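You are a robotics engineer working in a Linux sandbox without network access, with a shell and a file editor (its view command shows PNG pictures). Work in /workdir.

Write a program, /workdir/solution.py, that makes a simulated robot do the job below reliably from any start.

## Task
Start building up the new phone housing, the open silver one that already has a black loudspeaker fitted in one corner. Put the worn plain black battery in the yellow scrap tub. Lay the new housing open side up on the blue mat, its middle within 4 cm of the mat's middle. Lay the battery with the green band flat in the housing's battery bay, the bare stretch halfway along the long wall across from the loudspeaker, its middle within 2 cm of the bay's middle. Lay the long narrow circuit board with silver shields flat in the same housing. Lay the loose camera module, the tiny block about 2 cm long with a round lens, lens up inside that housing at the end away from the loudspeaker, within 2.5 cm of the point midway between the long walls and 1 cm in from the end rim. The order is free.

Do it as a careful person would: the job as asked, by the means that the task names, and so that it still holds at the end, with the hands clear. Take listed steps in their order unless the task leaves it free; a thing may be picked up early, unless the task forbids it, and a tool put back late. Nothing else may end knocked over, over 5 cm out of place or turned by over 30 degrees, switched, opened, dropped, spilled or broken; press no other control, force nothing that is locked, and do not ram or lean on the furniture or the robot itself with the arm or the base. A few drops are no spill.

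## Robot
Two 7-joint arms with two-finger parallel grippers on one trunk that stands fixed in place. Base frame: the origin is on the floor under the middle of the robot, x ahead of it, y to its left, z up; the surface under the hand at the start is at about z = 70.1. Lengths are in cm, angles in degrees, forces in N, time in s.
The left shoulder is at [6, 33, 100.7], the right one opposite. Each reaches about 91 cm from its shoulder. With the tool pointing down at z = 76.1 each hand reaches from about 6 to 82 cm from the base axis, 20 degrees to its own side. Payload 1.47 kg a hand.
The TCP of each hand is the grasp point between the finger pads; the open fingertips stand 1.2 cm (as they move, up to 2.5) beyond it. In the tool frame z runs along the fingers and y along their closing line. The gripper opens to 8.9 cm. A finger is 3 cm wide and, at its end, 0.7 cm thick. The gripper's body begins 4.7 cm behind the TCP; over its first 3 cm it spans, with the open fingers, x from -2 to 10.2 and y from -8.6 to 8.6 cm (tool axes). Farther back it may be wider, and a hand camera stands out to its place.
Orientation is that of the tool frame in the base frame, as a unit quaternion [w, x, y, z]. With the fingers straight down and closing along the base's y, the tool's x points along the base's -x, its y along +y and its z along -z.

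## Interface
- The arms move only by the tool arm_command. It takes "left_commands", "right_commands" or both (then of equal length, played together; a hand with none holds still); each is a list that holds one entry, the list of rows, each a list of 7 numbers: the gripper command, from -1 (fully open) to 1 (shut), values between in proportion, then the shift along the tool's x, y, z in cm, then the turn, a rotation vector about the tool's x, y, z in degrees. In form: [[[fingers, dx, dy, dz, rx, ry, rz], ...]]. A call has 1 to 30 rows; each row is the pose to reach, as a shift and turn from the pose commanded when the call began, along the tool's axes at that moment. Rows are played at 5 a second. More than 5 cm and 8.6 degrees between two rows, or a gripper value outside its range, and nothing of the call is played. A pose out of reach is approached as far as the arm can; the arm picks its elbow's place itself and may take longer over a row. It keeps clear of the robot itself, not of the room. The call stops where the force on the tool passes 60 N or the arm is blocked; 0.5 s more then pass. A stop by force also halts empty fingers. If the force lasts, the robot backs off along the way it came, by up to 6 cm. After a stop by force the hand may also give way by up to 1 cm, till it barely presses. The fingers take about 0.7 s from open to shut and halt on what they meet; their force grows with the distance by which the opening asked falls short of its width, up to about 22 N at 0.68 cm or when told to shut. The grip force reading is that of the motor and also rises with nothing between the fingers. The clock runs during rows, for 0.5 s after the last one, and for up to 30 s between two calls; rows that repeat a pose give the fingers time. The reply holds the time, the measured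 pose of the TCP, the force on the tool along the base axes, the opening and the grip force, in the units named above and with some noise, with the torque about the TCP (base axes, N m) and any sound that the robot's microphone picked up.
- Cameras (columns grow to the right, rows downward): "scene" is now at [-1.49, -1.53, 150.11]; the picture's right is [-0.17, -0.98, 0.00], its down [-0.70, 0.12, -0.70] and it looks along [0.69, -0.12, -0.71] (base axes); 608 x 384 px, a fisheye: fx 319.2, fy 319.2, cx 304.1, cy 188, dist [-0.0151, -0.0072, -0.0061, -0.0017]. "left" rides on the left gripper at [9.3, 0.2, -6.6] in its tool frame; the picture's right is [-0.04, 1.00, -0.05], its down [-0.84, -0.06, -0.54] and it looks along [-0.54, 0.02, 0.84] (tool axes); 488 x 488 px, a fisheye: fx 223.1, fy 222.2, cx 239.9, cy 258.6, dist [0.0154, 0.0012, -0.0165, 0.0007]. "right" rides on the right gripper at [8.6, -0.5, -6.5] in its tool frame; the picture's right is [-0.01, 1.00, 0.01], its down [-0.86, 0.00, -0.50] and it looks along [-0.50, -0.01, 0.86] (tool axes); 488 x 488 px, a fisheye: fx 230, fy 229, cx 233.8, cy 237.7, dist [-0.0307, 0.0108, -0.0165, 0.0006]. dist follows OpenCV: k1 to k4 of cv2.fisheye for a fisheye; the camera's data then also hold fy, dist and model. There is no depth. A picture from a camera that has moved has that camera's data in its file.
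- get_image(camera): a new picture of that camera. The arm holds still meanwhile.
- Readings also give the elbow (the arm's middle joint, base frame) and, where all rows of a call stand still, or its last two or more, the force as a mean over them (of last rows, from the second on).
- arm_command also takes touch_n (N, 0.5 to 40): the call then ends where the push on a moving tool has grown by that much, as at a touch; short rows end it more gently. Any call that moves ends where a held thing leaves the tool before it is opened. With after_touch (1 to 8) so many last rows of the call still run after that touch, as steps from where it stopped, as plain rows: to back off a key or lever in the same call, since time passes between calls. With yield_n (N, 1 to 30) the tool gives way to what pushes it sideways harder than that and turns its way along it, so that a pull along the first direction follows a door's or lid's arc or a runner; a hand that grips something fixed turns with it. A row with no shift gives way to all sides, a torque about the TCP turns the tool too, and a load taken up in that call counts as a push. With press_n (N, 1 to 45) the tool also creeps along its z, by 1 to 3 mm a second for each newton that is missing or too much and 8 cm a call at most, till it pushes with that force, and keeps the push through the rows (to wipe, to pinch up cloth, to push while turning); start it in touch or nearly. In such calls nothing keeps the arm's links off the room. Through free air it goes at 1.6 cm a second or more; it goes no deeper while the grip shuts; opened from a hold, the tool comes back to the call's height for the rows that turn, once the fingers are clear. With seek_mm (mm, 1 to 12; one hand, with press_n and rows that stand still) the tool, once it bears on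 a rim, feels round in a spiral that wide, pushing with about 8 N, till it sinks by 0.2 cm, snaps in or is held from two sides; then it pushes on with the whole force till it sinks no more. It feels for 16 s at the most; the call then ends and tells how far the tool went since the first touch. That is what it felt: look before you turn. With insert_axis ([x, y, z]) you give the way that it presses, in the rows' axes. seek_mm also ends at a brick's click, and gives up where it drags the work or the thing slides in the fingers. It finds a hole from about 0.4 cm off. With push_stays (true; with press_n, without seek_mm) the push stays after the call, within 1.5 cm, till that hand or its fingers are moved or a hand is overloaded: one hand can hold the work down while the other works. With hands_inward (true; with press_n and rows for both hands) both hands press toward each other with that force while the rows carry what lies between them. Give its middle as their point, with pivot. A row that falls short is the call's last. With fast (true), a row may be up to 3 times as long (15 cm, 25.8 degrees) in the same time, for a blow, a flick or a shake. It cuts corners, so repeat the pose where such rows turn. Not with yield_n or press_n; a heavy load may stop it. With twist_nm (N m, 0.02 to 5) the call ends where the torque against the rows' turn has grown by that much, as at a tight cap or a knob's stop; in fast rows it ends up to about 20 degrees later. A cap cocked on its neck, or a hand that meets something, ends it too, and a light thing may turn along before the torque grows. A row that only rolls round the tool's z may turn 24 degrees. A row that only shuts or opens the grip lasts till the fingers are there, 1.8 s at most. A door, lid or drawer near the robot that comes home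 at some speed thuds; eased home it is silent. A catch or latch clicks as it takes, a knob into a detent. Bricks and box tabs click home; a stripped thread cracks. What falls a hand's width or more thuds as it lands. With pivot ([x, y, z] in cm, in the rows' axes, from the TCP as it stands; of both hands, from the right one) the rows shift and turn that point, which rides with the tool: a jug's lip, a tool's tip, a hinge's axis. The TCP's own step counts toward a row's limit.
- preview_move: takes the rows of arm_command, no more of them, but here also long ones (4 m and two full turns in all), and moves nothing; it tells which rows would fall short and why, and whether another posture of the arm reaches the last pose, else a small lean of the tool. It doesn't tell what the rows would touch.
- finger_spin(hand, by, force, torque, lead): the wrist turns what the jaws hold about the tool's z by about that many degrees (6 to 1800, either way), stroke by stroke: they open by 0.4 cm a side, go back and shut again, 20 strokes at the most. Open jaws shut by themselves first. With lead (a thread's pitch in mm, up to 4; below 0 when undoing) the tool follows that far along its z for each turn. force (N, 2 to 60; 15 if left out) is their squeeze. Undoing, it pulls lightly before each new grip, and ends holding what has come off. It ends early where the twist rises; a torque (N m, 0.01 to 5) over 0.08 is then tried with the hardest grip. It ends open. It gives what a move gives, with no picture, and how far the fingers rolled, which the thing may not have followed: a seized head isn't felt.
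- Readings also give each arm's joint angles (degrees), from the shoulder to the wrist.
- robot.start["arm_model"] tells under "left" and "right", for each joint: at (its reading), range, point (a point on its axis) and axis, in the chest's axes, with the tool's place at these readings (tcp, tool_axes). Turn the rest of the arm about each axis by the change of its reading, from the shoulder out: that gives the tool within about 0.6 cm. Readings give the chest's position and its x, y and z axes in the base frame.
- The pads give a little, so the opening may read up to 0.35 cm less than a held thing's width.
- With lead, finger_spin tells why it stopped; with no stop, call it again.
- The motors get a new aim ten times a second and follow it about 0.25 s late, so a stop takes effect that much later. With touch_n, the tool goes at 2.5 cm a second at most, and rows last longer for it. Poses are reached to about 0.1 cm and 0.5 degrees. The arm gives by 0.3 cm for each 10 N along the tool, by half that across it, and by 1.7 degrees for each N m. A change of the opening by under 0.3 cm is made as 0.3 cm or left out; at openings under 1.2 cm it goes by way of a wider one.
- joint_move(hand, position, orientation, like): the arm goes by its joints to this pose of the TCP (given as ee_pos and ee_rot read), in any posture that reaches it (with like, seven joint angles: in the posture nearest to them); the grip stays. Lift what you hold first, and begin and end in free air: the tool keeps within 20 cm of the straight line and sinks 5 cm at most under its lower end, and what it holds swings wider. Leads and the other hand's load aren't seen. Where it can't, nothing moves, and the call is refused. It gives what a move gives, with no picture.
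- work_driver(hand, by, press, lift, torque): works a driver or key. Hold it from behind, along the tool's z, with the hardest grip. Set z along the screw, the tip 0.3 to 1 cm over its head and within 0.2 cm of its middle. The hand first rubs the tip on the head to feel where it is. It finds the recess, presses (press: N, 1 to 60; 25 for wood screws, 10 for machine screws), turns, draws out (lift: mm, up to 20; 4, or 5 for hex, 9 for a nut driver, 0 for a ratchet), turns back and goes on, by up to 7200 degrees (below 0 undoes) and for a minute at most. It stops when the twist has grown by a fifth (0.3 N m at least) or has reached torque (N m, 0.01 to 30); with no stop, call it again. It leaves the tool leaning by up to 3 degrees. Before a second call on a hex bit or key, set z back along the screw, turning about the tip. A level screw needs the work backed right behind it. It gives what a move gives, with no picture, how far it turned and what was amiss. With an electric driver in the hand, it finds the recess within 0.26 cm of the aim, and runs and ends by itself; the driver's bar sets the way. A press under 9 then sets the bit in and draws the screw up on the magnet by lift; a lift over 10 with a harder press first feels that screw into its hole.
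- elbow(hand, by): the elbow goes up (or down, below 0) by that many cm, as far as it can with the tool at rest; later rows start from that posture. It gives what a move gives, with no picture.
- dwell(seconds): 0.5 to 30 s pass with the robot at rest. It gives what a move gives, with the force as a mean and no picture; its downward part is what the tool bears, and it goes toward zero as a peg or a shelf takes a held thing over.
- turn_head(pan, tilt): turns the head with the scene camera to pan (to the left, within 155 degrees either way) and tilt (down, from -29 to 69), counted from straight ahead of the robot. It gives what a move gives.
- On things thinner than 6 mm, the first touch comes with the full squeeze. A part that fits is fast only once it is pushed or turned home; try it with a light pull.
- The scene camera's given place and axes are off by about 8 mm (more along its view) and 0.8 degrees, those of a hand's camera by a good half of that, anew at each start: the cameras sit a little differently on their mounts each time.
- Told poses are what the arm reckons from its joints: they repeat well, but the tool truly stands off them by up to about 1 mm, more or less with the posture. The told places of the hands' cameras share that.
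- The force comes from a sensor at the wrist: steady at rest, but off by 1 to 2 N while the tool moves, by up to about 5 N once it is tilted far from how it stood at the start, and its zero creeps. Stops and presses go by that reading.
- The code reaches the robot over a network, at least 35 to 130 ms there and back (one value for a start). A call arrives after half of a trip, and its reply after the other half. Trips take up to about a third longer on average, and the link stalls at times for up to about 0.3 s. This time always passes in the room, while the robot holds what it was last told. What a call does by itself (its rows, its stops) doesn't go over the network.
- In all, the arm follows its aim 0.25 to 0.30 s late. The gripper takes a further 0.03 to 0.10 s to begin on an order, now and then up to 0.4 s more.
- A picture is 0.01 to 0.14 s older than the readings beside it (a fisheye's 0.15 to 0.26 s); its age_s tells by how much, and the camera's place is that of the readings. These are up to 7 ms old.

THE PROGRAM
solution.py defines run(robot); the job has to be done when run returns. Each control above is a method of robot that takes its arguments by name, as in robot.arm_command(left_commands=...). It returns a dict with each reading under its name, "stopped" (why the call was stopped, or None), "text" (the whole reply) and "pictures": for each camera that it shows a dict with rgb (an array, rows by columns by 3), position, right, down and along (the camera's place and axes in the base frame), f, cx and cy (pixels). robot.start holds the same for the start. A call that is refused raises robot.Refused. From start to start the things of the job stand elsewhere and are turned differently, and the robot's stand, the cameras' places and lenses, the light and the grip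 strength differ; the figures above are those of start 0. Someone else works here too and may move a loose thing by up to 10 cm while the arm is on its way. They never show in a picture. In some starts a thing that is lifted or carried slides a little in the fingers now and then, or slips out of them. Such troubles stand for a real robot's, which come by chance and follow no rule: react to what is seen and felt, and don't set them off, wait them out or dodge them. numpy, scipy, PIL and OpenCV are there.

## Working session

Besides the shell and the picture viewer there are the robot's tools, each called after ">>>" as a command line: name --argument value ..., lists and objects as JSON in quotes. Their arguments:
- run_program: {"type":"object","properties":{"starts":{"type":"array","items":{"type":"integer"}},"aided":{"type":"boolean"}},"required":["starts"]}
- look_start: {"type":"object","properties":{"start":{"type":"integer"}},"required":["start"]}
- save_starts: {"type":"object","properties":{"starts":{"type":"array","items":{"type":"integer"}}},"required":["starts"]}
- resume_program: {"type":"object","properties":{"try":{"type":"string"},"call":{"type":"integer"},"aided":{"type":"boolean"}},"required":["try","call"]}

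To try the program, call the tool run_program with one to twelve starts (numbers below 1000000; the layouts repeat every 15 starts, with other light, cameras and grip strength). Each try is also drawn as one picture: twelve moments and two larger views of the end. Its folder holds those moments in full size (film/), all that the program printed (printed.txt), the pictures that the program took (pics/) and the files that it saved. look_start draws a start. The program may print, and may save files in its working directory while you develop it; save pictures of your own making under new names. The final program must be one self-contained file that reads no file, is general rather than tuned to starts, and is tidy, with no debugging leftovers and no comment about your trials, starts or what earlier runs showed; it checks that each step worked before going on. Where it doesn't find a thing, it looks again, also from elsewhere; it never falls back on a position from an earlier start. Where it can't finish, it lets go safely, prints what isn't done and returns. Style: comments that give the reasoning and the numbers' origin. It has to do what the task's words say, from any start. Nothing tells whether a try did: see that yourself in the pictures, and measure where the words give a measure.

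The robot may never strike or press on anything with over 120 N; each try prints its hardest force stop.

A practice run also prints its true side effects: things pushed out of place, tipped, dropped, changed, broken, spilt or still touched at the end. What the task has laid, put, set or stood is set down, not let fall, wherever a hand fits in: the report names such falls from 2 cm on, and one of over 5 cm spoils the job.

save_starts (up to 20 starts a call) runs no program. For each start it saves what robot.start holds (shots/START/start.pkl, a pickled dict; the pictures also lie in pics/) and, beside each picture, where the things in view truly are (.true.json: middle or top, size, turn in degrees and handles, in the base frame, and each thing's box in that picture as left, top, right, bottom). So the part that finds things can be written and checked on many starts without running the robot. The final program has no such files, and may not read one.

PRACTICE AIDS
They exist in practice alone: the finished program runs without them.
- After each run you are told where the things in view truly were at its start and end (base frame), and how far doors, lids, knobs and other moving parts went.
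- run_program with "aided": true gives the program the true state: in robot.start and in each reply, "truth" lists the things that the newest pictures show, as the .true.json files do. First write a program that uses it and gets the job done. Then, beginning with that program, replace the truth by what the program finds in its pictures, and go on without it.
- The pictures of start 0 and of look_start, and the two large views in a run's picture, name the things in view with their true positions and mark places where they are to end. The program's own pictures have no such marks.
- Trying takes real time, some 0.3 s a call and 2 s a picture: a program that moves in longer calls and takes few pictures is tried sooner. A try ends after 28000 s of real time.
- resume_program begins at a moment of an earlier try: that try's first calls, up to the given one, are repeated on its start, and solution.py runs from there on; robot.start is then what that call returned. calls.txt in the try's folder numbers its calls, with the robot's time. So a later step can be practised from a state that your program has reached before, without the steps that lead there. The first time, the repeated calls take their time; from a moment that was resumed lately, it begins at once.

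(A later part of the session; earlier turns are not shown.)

```bash
cd /workdir && wc -l src/*.py && cat src/30_job.py
```

```text
  395 src/10_vision.py
  218 src/12_things.py
  196 src/20_arms.py
  655 src/30_job.py
   91 src/90_dev.py
 1555 total


# ---------------------------------------------------------------------------- inside the housing

FLOOR = 0.06       # top of the housing's floor (felt)
WALL = 0.66        # top of its walls (felt)
BAY = (-0.67, 1.25)       # middle of the bare stretch across from the loudspeaker
MODULE_SPOT = (6.9, 0.0)  # midway between the long walls, 1 cm in from the end rim

# Where the parts go (u, v, yaws), sharing out the play evenly. The board's strip runs from the
# loudspeaker along that wall and its head across the end. The module lies crosswise between
# that head and the battery, 1.9 cm from its spot: nearer to it, screw bosses would tilt it.
SLOTS = {MODULE: (5.0, -0.05, (90, -90)), BOARD: (2.25, -1.42, (0,)), NEW_BATTERY: (-1.0, 1.15, (0, 180))}

# What a part must not lie on (u0, u1, v0, v1): four walls, loudspeaker and charging board.
FITTINGS = ((-30, 30, 3.6, 30), (-30, 30, -30, -3.6), (7.45, 30, -30, 30), (-30, -6.4, -30, 30),
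            (-7.6, -3.05, -3.6, -1.3))


def slots(part, housing):
    u, v, yaws = SLOTS[part]
    return [housing @ level(u, v, FLOOR, yaw) for yaw in yaws]


def laid_before(part):
    return list(SLOTS)[:list(SLOTS).index(part)] if part in SLOTS else []


def rectangle(pose, u0, u1, v0, v1):
    return apply(pose, [[u0, v0, 0], [u1, v0, 0], [u1, v1, 0], [u0, v1, 0]])[:, :2].astype(np.float32)


def footprint(part, pose, inset=0.0):
    return [rectangle(pose, p.u0 + inset, p.u1 - inset, p.v0 + inset, p.v1 - inset)
            for p in part.body]


def overlap(these, those):
    return any(cv2.intersectConvexConvex(a, b)[0] > 1e-3 for a in these for b in those)


def inside(points, pose, length, width):
    local = apply(np.linalg.inv(pose), points)
    return (np.abs(local[..., 0]) < length / 2) & (np.abs(local[..., 1]) < width / 2)


# --------------------------------------------------------------------------------------- job

STEPS = {WORN_BATTERY: "putting the worn battery in the scrap tub",
         HOUSING: "laying the new housing on the mat",
         MODULE: "laying the camera module in the housing",
         BOARD: "laying the circuit board in the housing",
         NEW_BATTERY: "laying the new battery in its bay"}
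MOST_TRIES = 25  # for each part; one is the rule, and a fall in an awkward place may take ten

BENCH_GUESS = 70.1    # as told, give or take about 1 cm; only to begin looking and feeling
MAT_THICKNESS = 0.25  # felt
SURE = {HOUSING: 0.5, BOARD: 0.5, MODULE: 0.72, NEW_BATTERY: 0.6, WORN_BATTERY: 0.75}
SURE_OUTLINE = 0.82

# Survey views for the left hand, mirrored for the right: the camera's place from the mat's
# middle, heading and lean. They cover the bench, and their widely differing headings and leans
# are what shows up a camera's mounting error.
SURVEY = ((0, 15, 28, -10, 25), (24, 12, 27, -10, 35), (10, 8, 22, 55, 5),
          (10, 0, 24, -80, 10), (6, 10, 22, -140, 0), (26, 0, 26, -20, 35))


class Lost(Exception):
    """A step can't be done."""


@dataclass
class Load:
    arm: Arm
    part: Part
    grip: Grip
    hold: np.ndarray    # the tool's pose in the part's frame
    origin: np.ndarray  # where the part was taken
    photo: tuple        # (view, pose) of it as the fingers closed

    @property
    def pose(self):
        return self.arm.tool @ np.linalg.inv(self.hold)


class Trouble:
    """What has been tried on a part where it lies now, and what was felt there."""

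    def __init__(self, part, pose):
        self.part, self.pose = part, pose
        self.tried = set()
        self.away = np.zeros(3)  # from what kept a finger up

    def concerns(self, part, pose):
        ends = (0, 180) if part is WORN_BATTERY else (0,)  # its two ends look the same
        return part is self.part and any(alike(pose @ level(0, 0, 0, end), self.pose) for end in ends)


class Job:
    def __init__(self, robot):
        self.robot = robot
        self.arms = [Arm(robot, "left"), Arm(robot, "right")]
        self.bench = BENCH_GUESS
        self.mat = self.mat_size = self.tub = self.tub_size = None
        self.overview = []     # the survey's views
        self.close = None      # (place, views) of the last close look, till something is touched
        self.seen = {}         # part: where it was last seen or let go
        self.tries = dict.fromkeys(STEPS, 0)
        self.trouble = None
        self.load = None

    # ........................................................................ getting about

    @property
    def clear_height(self):
        """Empty fingers travel over the tub, the tallest thing among the parts."""
        return self.bench + TUB_HEIGHT + 2.2

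    def nearest_arm(self, place):
        return min(self.arms, key=lambda arm: np.linalg.norm(place_of(place) - arm.shoulder))

    def park(self, arm):
        if apart(arm.tool, arm.rest) > 2:
            arm.rise(self.clear_height)
            arm.move(arm.rest)

    def travel(self, arm, tool, opening):
        """Brings an empty hand to a pose, or over it if it lies low."""
        for other in self.arms:
            if other is not arm:
                self.park(other)
        arm.rise(self.clear_height)
        if apart(arm.tool, tool) > 12:
            arm.lift_elbow()
        arm.asked = opening
        arm.move(raised(tool, max(0, self.clear_height - tip_height(tool, opening))))

    # .............................................................................. looking

    def prepare(self):
        for arm in self.arms:
            arm.draw_back()
        for arm in self.arms:
            arm.unfold()
        for scene in self.look_about():
            found = find_mat([scene], BENCH_GUESS)
            if found:
                break
        else:
            raise Setback("the blue mat isn't to be seen")
        self.mat, *self.mat_size = found
        self.feel_mat(scene)
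        for shift in (0, 4, -4):
            self.survey(shift)
            mounts = calibrate(self.overview, self.mat @ level(9, 0))
            if mounts:
                break
        else:
            raise Setback("the hand cameras' pictures don't agree")
        for arm in self.arms:
            arm.mount = mounts[arm.side]
        self.mat, *self.mat_size = find_mat(self.overview, self.mat[2, 3]) or (self.mat, *self.mat_size)

    def feel_mat(self, scene):
        spot = self.free_places(self.clutter([scene]), 8, 8)[0]
        arm = self.nearest_arm(spot)
        tool = spot @ holding(Grip(0, 0, 0, 2), 0, 0)
        self.travel(arm, raised(tool, 8), 2)
        if arm.feel(raised(tool, 1.5), beyond=3.5) < -3.3:
            raise Setback("the mat isn't to be felt")
        self.mat[2, 3] = tip_height(arm.tool, arm.opening)
        self.bench = self.mat[2, 3] - MAT_THICKNESS

    def survey(self, shift):
        self.overview = []
        for arm in self.arms:
            for x, y, z, heading, lean in SURVEY:
                eye = apply(self.mat, [x + shift, (y + shift) * arm.outward, z])
                tool = arm.viewpoint(eye, self.clear_height, heading * arm.outward, lean)
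                self.overview.append(self.look_from(arm, tool))

    def look_from(self, arm, tool):
        with suppress(Shortfall):  # a picture from nearby serves as well
            self.travel(arm, tool, WIDEST)
        return arm.picture()

    def look_about(self):
        """The head camera's views of the bench, past the resting hands."""
        for pan, tilt in ((0, 52), (25, 58), (-25, 58)):
            for arm in self.arms:
                self.park(arm)
            self.robot.turn_head(pan=pan, tilt=tilt)
            self.robot.dwell(seconds=0.5)
            yield View("scene", self.robot.get_image(camera="scene")["pictures"]["scene"])

    def look_down(self, place, height, beyond=0.0, aside=0.0):
        arm = self.nearest_arm(place)
        eye = place_of(place) + turn(arm.radial(place) * UP) @ [beyond, aside, height]
        return self.look_from(arm, arm.viewpoint(eye, self.clear_height))

    def look_closely(self, place, tolerance=6, aside=0.0):
        """Two views from 17 cm up and 7 cm apart, which also tell height and tilt."""
        if self.close is None or apart(self.close[0], place) > tolerance:
            first, arm = self.look_down(place, 17, 2.5, aside), self.nearest_arm(place)
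            second = self.look_from(arm, level(*(turn(arm.radial(place) * UP) @ [-7, 0, 0])) @ arm.tool)
            self.close = place, [first, second]
        return self.close[1]

    def on_mat(self, points, inset=0.0):
        return inside(points, self.mat, *(size - 2 * inset for size in self.mat_size))

    def clutter(self, views):
        """Points on and round the mat that aren't bare mat."""
        points = apply(self.mat, Sheet(self.mat_size[0] + 30, self.mat_size[1] + 30, 0.25).points)
        taken = (colour_share(is_blue, views, points) < 0.5).astype(np.uint8)
        return points[cv2.morphologyEx(taken, cv2.MORPH_OPEN, np.ones((2, 2), np.uint8)) > 0]

    def free_places(self, clutter, length, width, yaws=(0,), reach=20):
        """Poses on the mat with the least clutter in a box of this size, middlemost first."""
        steps = np.linspace(-reach, reach, 21 if reach > 5 else 5)
        places = [self.mat @ level(x, y, 0, yaw) for x, y in sorted(product(steps, steps), key=np.linalg.norm)
                  for yaw in yaws if np.hypot(x, y) <= reach]
        near = clutter[self.on_mat(clutter, -2)]
        counts = [inside(near, place, length, width).sum() if self.on_mat(place_of(place)) else np.inf
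                  for place in places]
        return [place for place, count in zip(places, counts) if count <= min(counts) + 2]

    def candidates(self, part, views, centre, length, width, spacing=4):
        """Poses worth a closer look. A part may lie up to 3 cm up, on the tool case's lid."""
        for height in (3, 0, 1.5) if centre[2, 3] > self.bench + 1.5 else (0, 3, 1.5):
            plane = level(*centre[:2, 3], self.mat[2, 3] + height)
            found = search(part, views, plane, length, width, 200 if part is MODULE else 60)
            if part is HOUSING:  # once filled, it is known by its outline and its loudspeaker alone
                score, pose = search(part.outline, views, plane, length, width, 1)[0]
                found += [(score, pose @ level(0, 0, 0, flip)) for flip in (0, 180) if score > SURE_OUTLINE]
            chosen = []
            for score, pose in sorted(found, key=by_score, reverse=True):
                if (score > 0.7 * SURE[part] and all(apart(pose, other) > spacing for other in chosen)
                        and has_marks(part, views, pose)):
                    chosen.append(pose)
            yield from chosen[:4]

    def leads(self, part):
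        """Places to look for a part: where it was, round that, then all over the bench."""
< truncated lines 275-398 >
...elf.close = None
        unloaded = arm.moment
        blocked = arm.feel(above) > 0.3
        if not blocked:
            view = arm.picture()
            fits = (fit(look, [view], pose, LYING) for look in (part, part.outline))
            if not any(score > 0.6 * SURE[part] and apart(now, pose) < 0.5 for score, now in fits):
                raise Setback(f"{part.name} is no longer where it was seen")
            blocked = arm.feel(down, beyond=0.45) > part.height + 0.25
        # The arm gives, so that 5 mm past the touch bear with about 10 N; thick parts need less.
        arm.move(raised(arm.tool, -0.25 if blocked else max(part.height - 0.8, -0.5)))
        self.trouble.tried.add(grip)
        self.trouble.away += arm.tool[:3, 1] * ((arm.moment - unloaded) @ arm.tool[:3, 0])
        if blocked:
            raise Setback(f"a finger met something beside {part.name}")
        if growth > 0.1:
            arm.move(arm.tool @ level(0, 0, -growth))
        if not arm.squeeze(grip.width):
            arm.set_opening(wide)
            raise Setback(f"the fingers didn't close on {part.name}")
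        self.load = Load(arm, part, grip, hold, pose, (arm.picture(), arm.tool @ np.linalg.inv(hold)))

    def check_load(self):
        load = self.load
        if load is None:
            return
        self.seen[load.part] = level(*load.pose[:2, 3], self.mat[2, 3], yaw_of(load.pose))
        if load.arm.opening < load.grip.width - 0.4:
            self.load = None
            raise Setback(f"{load.part.name} slipped out of the fingers")

    def carrying_height(self, pose, goal):
        """Carried low, a part that slips comes to no harm: just over the 3 cm of the tool case
        and the small pots, and over the tub's rim only where it comes near that."""
        way = np.linspace(place_of(pose), place_of(goal), 30)
        by_tub = self.tub is not None and inside(way, self.tub, *np.add(self.tub_size, 12)).any()
        droop = 0.05 * max(tilt_of(pose), tilt_of(goal))  # of the lower finger, 3 cm from the middle
        return max(self.bench + (TUB_HEIGHT + 0.9 if by_tub else 3.7), goal[2, 3] + 0.8) + droop

    def carry(self, goal, height):
        """Takes the load over `goal` with its underside at `height`."""
        load = self.load
        try:
            if abs(height - load.pose[2, 3]) > 0.3:
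                load.arm.move(raised(load.arm.tool, height - load.pose[2, 3]), stride=1)
                self.check_load()
            load.arm.move(raised(goal, height - goal[2, 3]) @ load.hold, stride=2)
        finally:
            self.check_load()

    def look_at_load(self, view):
        """Allows for the load having slid along the pads or swung between them."""
        load = self.load
        if load.part is MODULE:  # the fingers hide it; it has the most play, and is checked once laid
            return
        along, across = turn(load.grip.yaw * UP).T[:2]
        pivot = np.array([load.grip.u, load.grip.v, load.part.height / 2])
        freedom = np.array([[*along, 0, 0, 0], [*np.cross(pivot, across), *across]])
        starts = [load.pose @ frame(pivot + slid * along, turn(swung * across)) @ level(*-pivot)
                  for slid, swung in product((0, -0.7, 0.7), (0, -8, 8))]
        # A dark part's edges hardly show over the housing, but its print and its chips do.
        look = {HOUSING: HOUSING.outline, WORN_BATTERY: WORN_BATTERY}.get(load.part, replace(load.part, photo=load.photo))
        score, pose = max((fit(look, [view], start, freedom) for start in starts), key=by_score)
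        if score > 0.65 and (apart(pose, load.pose) > 0.2 or tilt_of(within(load.pose, pose)) > 3):
            load.hold = within(pose, load.arm.tool)

    def tub_is_there(self, view):
        """Whether the tub under the load is still where it was measured."""
        shown = (view.clear > 0) & ~silhouette(view, self.load.pose, 10.6, 4.8, 0.4)
        expected = silhouette(view, self.tub, *self.tub_size, TUB_HEIGHT) & shown
        floor = silhouette(view, self.tub, *self.tub_size, 0)  # glare can bleach it
        near = silhouette(view, self.tub, *np.add(self.tub_size, 4), TUB_HEIGHT)
        yellow = is_yellow(view.rgb) & shown & near
        return (yellow & expected & ~floor).sum() > 0.55 * ((yellow | expected) & ~floor).sum()

    def housing_is_there(self, view):
        score, now = fit(HOUSING.outline, [view], self.seen[HOUSING], LYING)
        return score > 0.6 and apart(now, self.seen[HOUSING]) < 0.4

    def lower(self, goal, gap, beyond=0.3):
        """Lowers the load till it or a finger bears, and lets go if that is within `gap` of `goal`."""
        load = self.load
        short = load.arm.feel(goal @ load.hold, beyond)
        self.check_load()
        if short > gap:
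            raise Setback(f"something is in the way of {load.part.name}")
        load.arm.set_opening(load.grip.width + 0.5)
        self.load = None
        if self.tub is not None and inside(place_of(goal), self.tub, *self.tub_size):
            load.arm.set_opening(load.grip.width - 1)  # opened, the knuckles may wedge and lift the tub
        load.arm.rise(self.clear_height)

    def put_back(self):
        """Lays a load that can't be delivered where it was taken: that place is known to be free."""
        load = self.load
        self.carry(load.origin, self.carrying_height(load.pose, load.origin))
        self.lower(load.origin, np.inf)

    def deliver(self, goal, height):
        """The last stretch: over the goal, a look at the load and at what is under it, and down."""
        load = self.load
        self.carry(goal, height)
        hover = raised(goal, height - goal[2, 3] if load.part is WORN_BATTERY else 1.1)
        if height > hover[2, 3] + 0.3:
            load.arm.feel(hover @ load.hold)
        view = load.arm.picture()
        self.check_load()
        self.look_at_load(view)
        is_there = self.tub_is_there if load.part is WORN_BATTERY else self.housing_is_there
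        if load.part is not HOUSING and not is_there(view):
            raise Setback(f"the place for {load.part.name} has moved")
        self.carry(hover, hover[2, 3])
        if load.part is WORN_BATTERY:
            # The knuckles, 4 cm up the fingers, would jam in the rim if they went to the floor.
            self.lower(raised(goal, 1.0), 0.8, beyond=0)
        elif load.part in (BOARD, NEW_BATTERY):
            # Beside a wall there is no room for a finger; going lower it would wedge the wall aside.
            self.lower(raised(goal, WALL + 0.08), 0.5, beyond=0)
        else:
            self.lower(goal, 0.8)

    def slide(self, part, pose, goal, end=0):
        """Moves a part without lifting it. The shut fingers bear lightly on its top, or on the
        ground beyond one of its ends (1 or -1)."""
        self.trouble.tried.add(end)
        u, v = end * (part.length / 2 + 2.2) or part.grips[0].u, part.grips[0].v
        spot = level(u, v, 0 if end else FLOOR if part is HOUSING else part.height)
        # Set a little ahead, the fingers clear the wall or whatever else the part lies against.
        ahead = level(*step_toward(place_of(goal) - place_of(pose), 0.4))
        start, finish = ahead @ pose @ spot, ahead @ goal @ spot
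        plan = self.plan(start, [finish], [Grip(0, 0, yaw, 0) for yaw in (0, 90, 45, 135)])
        if plan is None:
            raise Setback(f"{part.name} is out of reach")
        arm, _, hold, _ = plan
        self.travel(arm, start @ hold, 0)
        self.close = None
        if abs(arm.feel(start @ hold, beyond=0.8)) > 0.7:
            raise Setback(f"{part.name} doesn't lie as it was seen")
        self.seen[part] = goal
        finish = finish @ hold
        arm.move(raised(finish, arm.tool[2, 3] - finish[2, 3]), stride=0.15, press_n=3, touch_n=12)
        arm.rise(self.clear_height)

    def dislodge(self, part, pose):
        """Slides a part that can't be gripped away from what hinders it, or else into reach."""
        trouble = self.trouble
        loose = part is not HOUSING and not self.in_housing(part)  # else a push would shove the mat
        ends = [end for end in ((0, 1, -1) if loose else (0,)) if end not in trouble.tried]
        if not ends:
            self.trouble = None
            raise Setback(f"{part.name} doesn't budge")
        if part is HOUSING:  # it clings to the mat: the fingers slide 2.5 cm, then tow it by its wall
            way = step_toward(place_of(self.mat) - place_of(pose), 5.5)
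        else:
            away = trouble.away if trouble.away.any() else self.nearest_arm(pose).shoulder - place_of(pose)
            way = step_toward(away, 2.5) - step_toward(pose[:3, 0], 4.5 * ends[0])
        self.slide(part, pose, level(*way) @ pose, ends[0])

    def goals(self, part, pose):
        """The poses in which a part may be let go, best first."""
        if part is WORN_BATTERY:  # a far tub that stands crosswise is only reached with the hand rolled
            return [self.tub @ frame(2.8 * UP, turn([roll, 0, 0])) @ level(0, 0, 0.04 * abs(roll) - 2.65, yaw)
                    for roll in (0, 6, -6, 12, -12, 20, -20) for yaw in (0, 180)]
        if part is HOUSING:  # along the mat, both hands reach it whichever way a part points
            return self.free_places(self.mat_clutter(part, pose), 17, 11, (90, 75, 105), reach=2)
        housing = self.seen[HOUSING]
        return slots(part, raised(housing, self.mat[2, 3] - housing[2, 3]))  # felt is surer than seen

    def lane_is_bare(self, part, pose, goal):
        clutter, way = self.mat_clutter(part, pose), place_of(goal) - place_of(pose)
        in_lane = inside(clutter, level(*(place_of(pose) + way / 2), bearing(way)), np.linalg.norm(way) + 2, 5)
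        return np.sum(in_lane & ~inside(clutter, self.seen[HOUSING], 17.5, 9.5)) < 8

    def stage(self, part, pose, grips, goals):
        """Lays a part on the mat, where another grip or the other hand can take it on."""
        places = self.free_places(self.mat_clutter(part, pose), part.length + 2, part.width + 5, range(0, 360, 45))
        places = [place for place in places[:80] if self.plan(place, goals, part.grips[:1])]
        if not places:
            raise Lost(f"the place for {part.name} is out of reach")
        plan = self.plan(pose, places, grips)
        if plan is None:
            return self.dislodge(part, pose)
        *taking, place = plan
        self.pick(part, pose, *taking)
        self.carry(place, self.carrying_height(place, pose))
        return self.lower(place, 1.0)

    def bring(self, part, pose):
        """One move of a part toward its place."""
        if not (self.trouble and self.trouble.concerns(part, pose)):
            self.trouble = Trouble(part, pose)
        tried = self.trouble.tried
        if tilt_of(pose) < 10:  # it may be 5 degrees off, and a slanted hand would miss a flat part
            pose = level(*place_of(pose), yaw_of(pose))
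        goals = self.goals(part, pose)
        grips = [grip for grip in part.grips if grip not in tried]
        if self.in_housing(part) and 0 not in tried:  # where there is seldom room for the fingers
            slot = min(goals, key=lambda goal: abs(yaw_of(within(goal, pose))))
            near = np.inf if not grips else 3.5 if tried or part is NEW_BATTERY else 1.2
            if apart(pose, slot) < near and abs(yaw_of(within(slot, pose))) < 10 * near:
                return self.slide(part, pose, slot)
        if not grips:
            return self.dislodge(part, pose)
        plan = self.plan(pose, goals, grips)
        if plan is None:
            return self.stage(part, pose, grips, goals)
        *taking, goal = plan
        height = self.carrying_height(goal, pose)
        if part is MODULE and self.lane_is_bare(part, pose, goal):
            height = goal[2, 3] + 1.1  # from higher up it might tumble over if it slips
        self.pick(part, pose, *taking)
        return self.deliver(goal, height)

    def mat_clutter(self, part, pose):
        clutter = self.clutter([self.look_down(self.mat, 30)])
        return clutter[~inside(clutter, pose, part.length + 1.5, part.width + 1.5)]

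    # ............................................................................ the whole

    def settle(self, part):
        """Moves a part till it is seen lying right."""
        while self.tries[part] < MOST_TRIES:
            try:
                if part is WORN_BATTERY:
                    self.locate_tub()
                elif part is not HOUSING:
                    self.settle(HOUSING)
                pose = self.locate(part)
                if self.tries[part] and self.resettle_earlier(part):
                    continue
                if self.lies_right(part, pose):
                    return
                self.bring(part, pose)
            except (Setback, self.robot.Refused) as setback:
                print(f"Trying again: {setback}")
                self.close = None
                self.free_hands()
            self.tries[part] += 1
        raise Lost(f"{part.name} wouldn't come to lie right")

    def resettle_earlier(self, part):
        """Puts right what a part has jolted as it fell or slid. Gives whether anything was moved."""
        before = dict(self.tries)
        for other in filter(self.in_housing, laid_before(part)):
            if not overlap(footprint(part, self.seen[part], inset=0.3), footprint(other, self.seen[other])):
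                pose = self.measure(other, self.seen[other])
                if pose is not None:
                    self.seen[other] = pose
                    with suppress(Lost):
                        self.settle(other)
        return self.tries != before

    def free_hands(self):
        with suppress(Setback, self.robot.Refused):
            if self.load:
                self.put_back()
        with suppress(Setback, self.robot.Refused):
            if self.load:  # it can't go back either: set it down where it is
                self.lower(self.seen[self.load.part], np.inf, beyond=0.6)


def run(robot):
    job = Job(robot)
    undone = dict.fromkeys(STEPS, "not begun")
    try:
        job.prepare()
        # A step can disturb an earlier one, so all are gone through till none needs a move.
        before = None
        while job.tries != before:
            before = dict(job.tries)
            for part in STEPS:
                try:
                    job.settle(part)
                    undone.pop(part, None)
                except Lost as why:
                    undone[part] = why
    except (Setback, robot.Refused) as why:
        print(f"Stopping: {why}")
    finally:
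        with suppress(Setback, robot.Refused):
            job.free_hands()
        for arm in job.arms:
            with suppress(Setback, robot.Refused):
                job.park(arm)
    for part, why in undone.items():
        print(f"Not done: {STEPS[part]} ({why})")
    if not undone:
        print("Done: all five parts were seen in their places.")
```

```bash
cd /workdir && cat src/10_vision.py
```

```text
"""Starts the build of a phone: scraps the worn battery, lays the new housing on the mat and
lays the camera module, the circuit board and the new battery into it.

The parts have only 2 to 4 mm of play in the housing, so the program first calibrates the hand
cameras on the bench itself and feels the mat's height. Each part is then found by fitting a
small drawing of it to the pictures, and is moved in a loop of "look, move it, look again"
until it is seen where it belongs.

Lengths are in cm and angles in degrees. A pose is a 4 x 4 matrix in the base frame. A part's
own frame has its origin in the middle of its underside, u along it and v across it.
"""
from contextlib import suppress
from dataclasses import dataclass, replace
from itertools import cycle, islice, product

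import cv2
import numpy as np
from scipy.optimize import least_squares
from scipy.spatial.transform import Rotation

UP = np.array([0.0, 0.0, 1.0])


# ---------------------------------------------------------------------------------- geometry

def wrap(angle):
    return (angle + 180) % 360 - 180


def bearing(vector):
    return np.degrees(np.arctan2(vector[1], vector[0]))


def turn(vector):
    return Rotation.from_rotvec(vector, degrees=True).as_matrix()


def step_toward(vector, length):
    return turn(bearing(vector) * UP) @ [length, 0, 0]


def frame(position, rotation):
    pose = np.eye(4)
    pose[:3, :3], pose[:3, 3] = rotation, position
    return pose


def level(x, y, z=0.0, yaw=0.0):
    return frame([x, y, z], turn(yaw * UP))


def place_of(pose):
    return pose[:3, 3].copy()


def yaw_of(pose):
    return bearing(pose[:, 0])


def tilt_of(pose):
    return np.degrees(np.arccos(np.clip(pose[2, 2], -1, 1)))


def apply(pose, points):
    return np.asarray(points) @ pose[:3, :3].T + pose[:3, 3]


def within(outer, pose):
    """The pose as seen from the frame `outer`."""
    return np.linalg.inv(outer) @ pose


def apart(a, b):
    return np.hypot(*(a[:2, 3] - b[:2, 3]))


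def alike(a, b):
    """Whether two poses differ by no more than a nudge."""
    return apart(a, b) < 0.8 and abs(yaw_of(within(a, b))) < 10


class Sheet:
    """A grid on a plane of a frame. Pictures sampled on it are true-to-scale top views."""

    def __init__(self, length, width, cell, height=0.0):
        self.cell, self.height = cell, height
        self.u, self.v = (cell * np.arange(-round(size / 2 / cell), round(size / 2 / cell) + 1)
                          for size in (length, width))
        u, v = np.meshgrid(self.u, self.v)
        self.points = np.dstack([u, v, np.full_like(u, height)])


# ------------------------------------------------------------------------------------- parts

@dataclass(frozen=True)
class Patch:
    """A box in a part's drawing. Only which side of an edge is darker matters."""
    u0: float
    u1: float
    v0: float
    v1: float
    foot: float
    top: float
    shade: float
    radius: float = 0.0  # of its corners


@dataclass(frozen=True)
class Grip:
    """Where the fingers' middle goes, their turn against the part, and the width they meet."""
    u: float
    v: float
    yaw: float
    width: float


@dataclass(frozen=True)
class Part:
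    name: str
    length: float
    width: float
    height: float
    cell: float  # grid step for searching: about half the finest detail that tells it apart
    body: tuple
    details: tuple
    grips: tuple
    on_blue: bool = False  # whether the drawing shows how blue things are, not how bright
    photo: tuple = ()      # (view, pose) of an earlier picture that stands in for the drawing

    @property
    def outline(self):
        """The part as it shows against the blue mat, whatever the glare and whatever lies in it."""
        return replace(self, body=tuple(replace(patch, shade=BLACK) for patch in self.body), details=(), on_blue=True)


# All sizes below are measured on rectified close-ups of the parts.
BLACK, GREY, PALE = 50, 105, 150

HOUSING = Part("the new housing", 15.8, 7.8, 0.7, 0.16, (
    Patch(-7.9, 7.9, -3.9, 3.9, 0.66, 0.66, PALE, 0.9),      # rim; the walls mirror what is round them
), (
    Patch(5.95, 7.45, -3.4, -2.05, 0.06, 0.08, BLACK),       # camera seat
    Patch(6.25, 7.25, -3.2, -2.2, 0.08, 0.1, PALE, 0.5),     # its ring
    Patch(-7.7, -6.4, -0.75, 3.15, 0.06, 0.25, BLACK),       # charging board
    Patch(-7.6, -6.4, -0.65, 0.85, 0.3, 0.4, GREY),
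    Patch(-7.65, -6.6, 2.35, 3.1, 0.3, 0.4, GREY),
    Patch(-3.2, -2.6, -2.9, -2.35, 0.3, 0.4, BLACK),         # loudspeaker
    Patch(-4.4, -3.15, -3.55, -2.25, 0.06, 0.4, BLACK),
    Patch(-7.6, -4.35, -3.55, -1.44, 0.06, 0.4, BLACK),
    Patch(-6.2, -4.68, -3.38, -1.7, 0.45, 0.45, PALE),
    Patch(-7.4, 7.4, 3.6, 3.68, 0.5, 0.6, BLACK),            # dark lining of the walls
    Patch(-7.4, 7.4, -3.68, -3.6, 0.5, 0.6, BLACK),
    Patch(-7.85, -7.7, -3.4, 3.4, 0.1, 0.5, BLACK),
    Patch(-7.7, -6.45, 3.42, 3.65, 0.1, 0.45, BLACK),
    Patch(5.8, 7.5, 3.48, 3.65, 0.1, 0.45, BLACK),
    Patch(5.8, 7.5, -3.65, -3.48, 0.1, 0.45, BLACK),
    Patch(7.4, 7.75, -3.5, 3.5, 0.1, 0.45, BLACK),
), tuple(Grip(u, 0, 0, 7.8) for u in (-0.5, 2, -3)))

BOARD = Part("the circuit board", 10.0, 3.5, 0.25, 0.11, (
    Patch(-5.0, 5.0, -1.75, 0.03, 0.0, 0.1, BLACK),          # long strip
    Patch(3.6, 5.0, -1.75, 1.75, 0.0, 0.1, BLACK),           # head, which makes it an L
), (
    Patch(-4.85, -4.55, -1.5, -0.2, 0.2, 0.2, GREY),         # gold connectors
    Patch(3.27, 3.55, -1.5, -0.25, 0.2, 0.2, GREY),
    Patch(3.87, 4.18, -1.55, 1.55, 0.2, 0.2, GREY),
    Patch(-4.45, -2.0, -1.65, -0.07, 0.25, 0.25, PALE),      # shields
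    Patch(-1.72, -0.1, -1.65, -0.07, 0.25, 0.25, GREY),
    Patch(0.2, 3.05, -1.65, -0.07, 0.25, 0.25, PALE),
), tuple(Grip(u, -0.87, 0, 1.75) for u in (0.3, -3, 1.7)))

MODULE = Part("the camera module", 1.85, 0.95, 0.55, 0.07, (
    Patch(0.0, 0.88, -0.28, 0.28, 0.0, 0.15, BLACK),         # flat cable
    Patch(-0.92, 0.0, -0.46, 0.46, 0.0, 0.42, PALE),         # block
), (
    Patch(-0.76, -0.16, -0.3, 0.3, 0.42, 0.53, BLACK, 0.3),  # lens
), (Grip(-0.46, 0, 0, 0.92), Grip(-1.3, 0, 0, 0.92), Grip(0.4, 0, 0, 0.92)))

CELL_BODY = (Patch(-5.0, 5.0, -2.1, 2.1, 0.0, 0.35, BLACK),)
CELL_GRIPS = tuple(Grip(u, 0, 0, 4.2) for u in (0, -2.8, 2.8))
GREEN_BAND = Patch(2.8, 4.25, -2.1, 2.1, 0.35, 0.35, GREY)
NEW_BATTERY = Part("the new battery", 10.0, 4.2, 0.35, 0.2, CELL_BODY, (GREEN_BAND,), CELL_GRIPS)
WORN_BATTERY = Part("the worn battery", 10.0, 4.2, 0.35, 0.2, CELL_BODY, (), CELL_GRIPS)


# ------------------------------------------------------------------------------------ vision

def fingertip(opening):
    """How far the fingertips stand beyond the TCP: they swing on 5.5 cm links, from 1.2 cm
    when wide open to 2.5 cm when nearly shut (measured by touching the mat)."""
    return np.sqrt(5.47 ** 2 - ((opening - 1.75) / 2) ** 2) - 2.95


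def colour_cast(rgb):
    """A camera's gain in each channel, taking the bench and the other pale things as grey."""
    brightest = rgb.max(axis=2)
    pale = rgb[(rgb.min(axis=2) > 0.65 * brightest) & (brightest > 70) & (brightest < 250)]
    return np.median(pale / pale.mean(axis=1, keepdims=True), axis=0) if len(pale) else np.ones(3, np.float32)


class View:
    """A fisheye picture and where it was taken from."""
    RIM = 1.35  # rad; the distortion polynomial isn't to be trusted beyond the picture's edge

    def __init__(self, camera, picture, cast=None):
        self.camera = camera
        rgb = np.ascontiguousarray(picture["rgb"], np.float32)
        self.cast = colour_cast(rgb) if cast is None else cast
        self.rgb = np.minimum(rgb / self.cast, np.float32(255 / self.cast.max()))  # glare stays white
        # In the brightest channel the blue mat is as light as the white bench.
        self.grey = self.rgb.max(axis=2)
        self.blue = 0.7 * (self.rgb[..., 2] - self.rgb[..., 0])  # about 100 on the mat, 0 on greys
        self.focal = np.array([picture["f"], picture["fy"]])
        self.centre = np.array([picture["cx"], picture["cy"]])
        self.distortion = np.r_[np.asarray(picture["dist"])[::-1], 1.0]
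        axes = np.column_stack([picture["right"], picture["down"], picture["along"]])
        self.told = frame(picture["position"], Rotation.from_matrix(axes).as_matrix())
        self.pose = self.told
        self.clear = np.ones(self.grey.shape, np.float32)

    def mount(self, error):
        """Applies the camera's mounting error: a shift and a turn in its own axes."""
        self.pose = self.told @ frame(error[:3], turn(error[3:]))

    def hide_gripper(self, tool, opening):
        """Masks the black corners, the gripper's body and the fingers (3 cm wide)."""
        pixels = np.dstack(np.meshgrid(*map(np.arange, self.grey.shape[::-1])))
        camera = within(tool, self.pose)
        eye, rays = place_of(camera), self.rays(pixels) @ camera[:3, :3].T
        back = np.maximum(-rays[..., 0], 1e-6)
        enters, leaves = (eye[0] - 1.7) / back, (eye[0] + 1.7) / back
        passes_tips = (fingertip(opening) + 0.2 - eye[2]) / np.maximum(rays[..., 2], 1e-6)
        first, last = (np.abs(eye[1] + rays[..., 1] * t) for t in (enters, np.minimum(leaves, passes_tips)))
        thickness = np.where(eye[2] + rays[..., 2] * enters > -1.7, 1.6, 5)  # pad, or its links
        fingers = (enters < passes_tips) & (last > opening / 2 - 0.1) & (first < opening / 2 + thickness)
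        body = back > 2.5 * rays[..., 2]
        corners = np.linalg.norm(pixels - self.centre, axis=2) > 0.475 * len(pixels)
        self.clear = (~(fingers | body | corners)).astype(np.float32)

    def pixels(self, points):
        q = (points - self.pose[:3, 3]) @ self.pose[:3, :3]
        radius = np.maximum(np.hypot(q[..., 0], q[..., 1]), 1e-9)
        angle = np.arctan2(radius, q[..., 2])
        bent = angle * np.polyval(self.distortion, np.minimum(angle, self.RIM) ** 2)
        return q[..., :2] * (bent / radius)[..., None] * self.focal + self.centre

    def rays(self, pixels):
        """Unit rays in the camera's own axes."""
        m = (pixels - self.centre) / self.focal
        angle = bent = np.maximum(np.linalg.norm(m, axis=-1, keepdims=True), 1e-9)
        for _ in range(6):
            angle = bent / np.polyval(self.distortion, np.minimum(angle, self.RIM) ** 2)
        return np.concatenate([m * np.sin(angle) / bent, np.cos(angle)], axis=-1)

    def sample(self, points, layer="rgb"):
        """A layer of the picture at a grid of points, and which of these are in plain view."""
        at = self.pixels(points).astype(np.float32)
        return (cv2.remap(getattr(self, layer), at, None, cv2.INTER_LINEAR),
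                cv2.remap(self.clear, at, None, cv2.INTER_NEAREST))

    def steepness(self, points):
        """Cosine of the angle between the line of sight and the vertical."""
        sight = self.pose[:3, 3] - points
        return (sight[..., 2] / np.linalg.norm(sight, axis=-1)).astype(np.float32)


def square(radius):
    return np.ones((2 * int(radius) + 1,) * 2, np.uint8)


def edges(grey, blur):
    """Edge directions, dark to light. Any step well over 15 grey levels (the grain is a few)
    counts the same, so glare and shadow on the shiny parts matter little."""
    smooth = cv2.GaussianBlur(grey, (0, 0), blur)
    step = np.dstack(np.gradient(smooth)[::-1]) * np.float32(blur * np.sqrt(2 * np.pi))
    return step / np.sqrt(power(step) + 15 ** 2)[..., None]


def power(field):
    return field[..., 0] ** 2 + field[..., 1] ** 2


def seen_edges(part, view, points, blur):
    shades, clear = view.sample(points, "blue" if part.on_blue else "grey")
    return edges(shades, blur), cv2.erode(clear, square(2 * blur))


def drawn_shades(part, sheet, eye):
    """A part's drawing as seen from `eye` (in the part's frame)."""
    shades = np.full(sheet.points.shape[:2], PALE, np.float32)
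    for patch in part.body + part.details:
        for z in np.unique(np.linspace(patch.foot, patch.top, 3)):
            scale = (eye[2] - z) / (eye[2] - sheet.height)
            u, v = eye[0] + (sheet.u - eye[0]) * scale, eye[1] + (sheet.v[:, None] - eye[1]) * scale
            du = np.maximum(patch.u0 - u, u - patch.u1) + patch.radius
            dv = np.maximum(patch.v0 - v, v - patch.v1) + patch.radius
            depth = patch.radius - np.where((du > 0) & (dv > 0), np.hypot(du, dv), np.maximum(du, dv))
            shades += (patch.shade - shades) * np.clip(depth / sheet.cell + 0.5, 0, 1)
    return shades


def drawn_edges(part, sheet, eye, blur):
    """The edges that a part should show, and the band round them in which a picture is compared."""
    if part.photo:  # only what is on the part itself: the background will be another
        view, pose = part.photo
        field, clear = seen_edges(part, view, apply(pose, sheet.points), blur)
        on_part = drawn_shades(part.outline, sheet, eye) < GREY
        return field, clear * cv2.erode(on_part.astype(np.float32), square(2 * blur))
    field = edges(drawn_shades(part, sheet, eye), blur)
    return field, cv2.dilate((power(field) > 0.2).astype(np.float32), square(blur))


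def by_score(match):
    return match[0]


def search(part, views, centre, length, width, count):
    """The likeliest level poses of a part in an area about `centre`, as (score, pose)."""
    blur = 1.3
    sheet = Sheet(length + part.length, width + part.length, part.cell, part.height / 2)
    points = apply(centre, sheet.points)
    field, total = 0, 1e-6
    for view in views:
        seen, clear = seen_edges(part, view, points, blur)
        weight = clear * view.steepness(points) ** 8  # slanted views smear what has height
        field, total = field + seen * weight[..., None], total + weight
    field = field / total[..., None]
    energy = power(field)

    span = np.hypot(part.length, part.width) + 8 * part.cell
    stamp = Sheet(span, span, part.cell, sheet.height)
    drawn, band = drawn_edges(part, stamp, 1e3 * UP, blur)
    middle = (len(stamp.u) // 2,) * 2
    best, best_yaw = np.zeros_like(energy), np.zeros_like(energy)
    # Steps of yaw that leave the part's ends at most one and a half cells off.
    for yaw in np.linspace(0, 360, int(part.length / part.cell), endpoint=False):
        spin = cv2.getRotationMatrix2D(middle, -yaw, 1)
        turned = cv2.warpAffine(drawn, spin, band.shape) @ turn(-yaw * UP)[:2, :2].astype(np.float32)
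        shared = sum(cv2.filter2D(field[..., k], -1, turned[..., k]) for k in (0, 1))
        nearby = cv2.filter2D(energy, -1, cv2.warpAffine(band, spin, band.shape))
        score = 2 * shared / (power(turned).sum() + nearby)
        best_yaw[score > best] = yaw
        best = np.maximum(best, score)

    found = []
    for _ in range(count):
        _, score, _, (column, row) = cv2.minMaxLoc(best)
        found.append((score, centre @ level(sheet.u[column], sheet.v[row], 0, best_yaw[row, column])))
        cv2.circle(best, (column, row), int(1.1 / part.cell), 0, -1)
    return found


# The ways in which a fit may move a part: rows of shift and turn along its u, v and up axes.
FREE = np.eye(6)
LEVEL = FREE[[0, 1, 2, 5]]
LYING = FREE[[0, 1, 5]]


def fit(part, views, pose, freedom):
    """Refines a pose by Gauss-Newton steps on the edge fields, from coarse to fine.
    Gives (score, pose); the score is 1 for a perfect likeness and 0 for none."""
    blur = 1.5
    for cell in part.cell * np.array([1.2, 0.6, 0.35]):
        sheet = Sheet(part.length + 12 * cell, part.width + 12 * cell, cell, part.height / 2)
        models = []
        for view in views:
            eye = place_of(within(pose, view.pose))
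            drawn, band = drawn_edges(part, sheet, eye, blur)
            inside = band > 0
            points = sheet.points[inside]
            # Motion of each point for each freedom, then as it shows on the sheet.
            motion = freedom[:, :3] + np.cross(freedom[:, 3:], points[:, None])
            sight = (points - eye)[:, None]
            shift = motion[..., :2] - motion[..., 2:] * sight[..., :2] / sight[..., 2:]
            slope = np.stack(np.gradient(drawn, cell, axis=(1, 0)), axis=-1)[inside]
            models.append((view, inside, drawn[inside], np.einsum("ncd,nkd->nck", slope, shift)))
        for _ in range(8):
            normal, pull = np.eye(len(freedom)), np.zeros(len(freedom))
            shared = energy = shown = 1e-9
            for view, inside, drawn, jacobian in models:
                seen, clear = seen_edges(part, view, apply(pose, sheet.points), blur)
                use = clear[inside] > 0
                seen, rows = seen[inside][use], jacobian[use].reshape(-1, len(freedom))
                normal += rows.T @ rows
                pull += rows.T @ (drawn[use] - seen).ravel()
                shared += 2 * np.sum(seen * drawn[use])
                energy += power(seen).sum() + power(drawn[use]).sum()
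                shown = max(shown, use.mean())
            step = 1.3 * np.linalg.solve(normal, pull) @ freedom  # real edges are softer than drawn
            travel = np.linalg.norm(step[:3]) + np.linalg.norm(step[3:]) * part.length / 2
            step *= min(1, 3 * cell / max(travel, 1e-9))
            pose = pose @ frame(step[:3], turn(np.degrees(step[3:])))
            if travel < 0.1 * cell:
                break
    return shared / energy * min(1, shown / 0.5), pose
```

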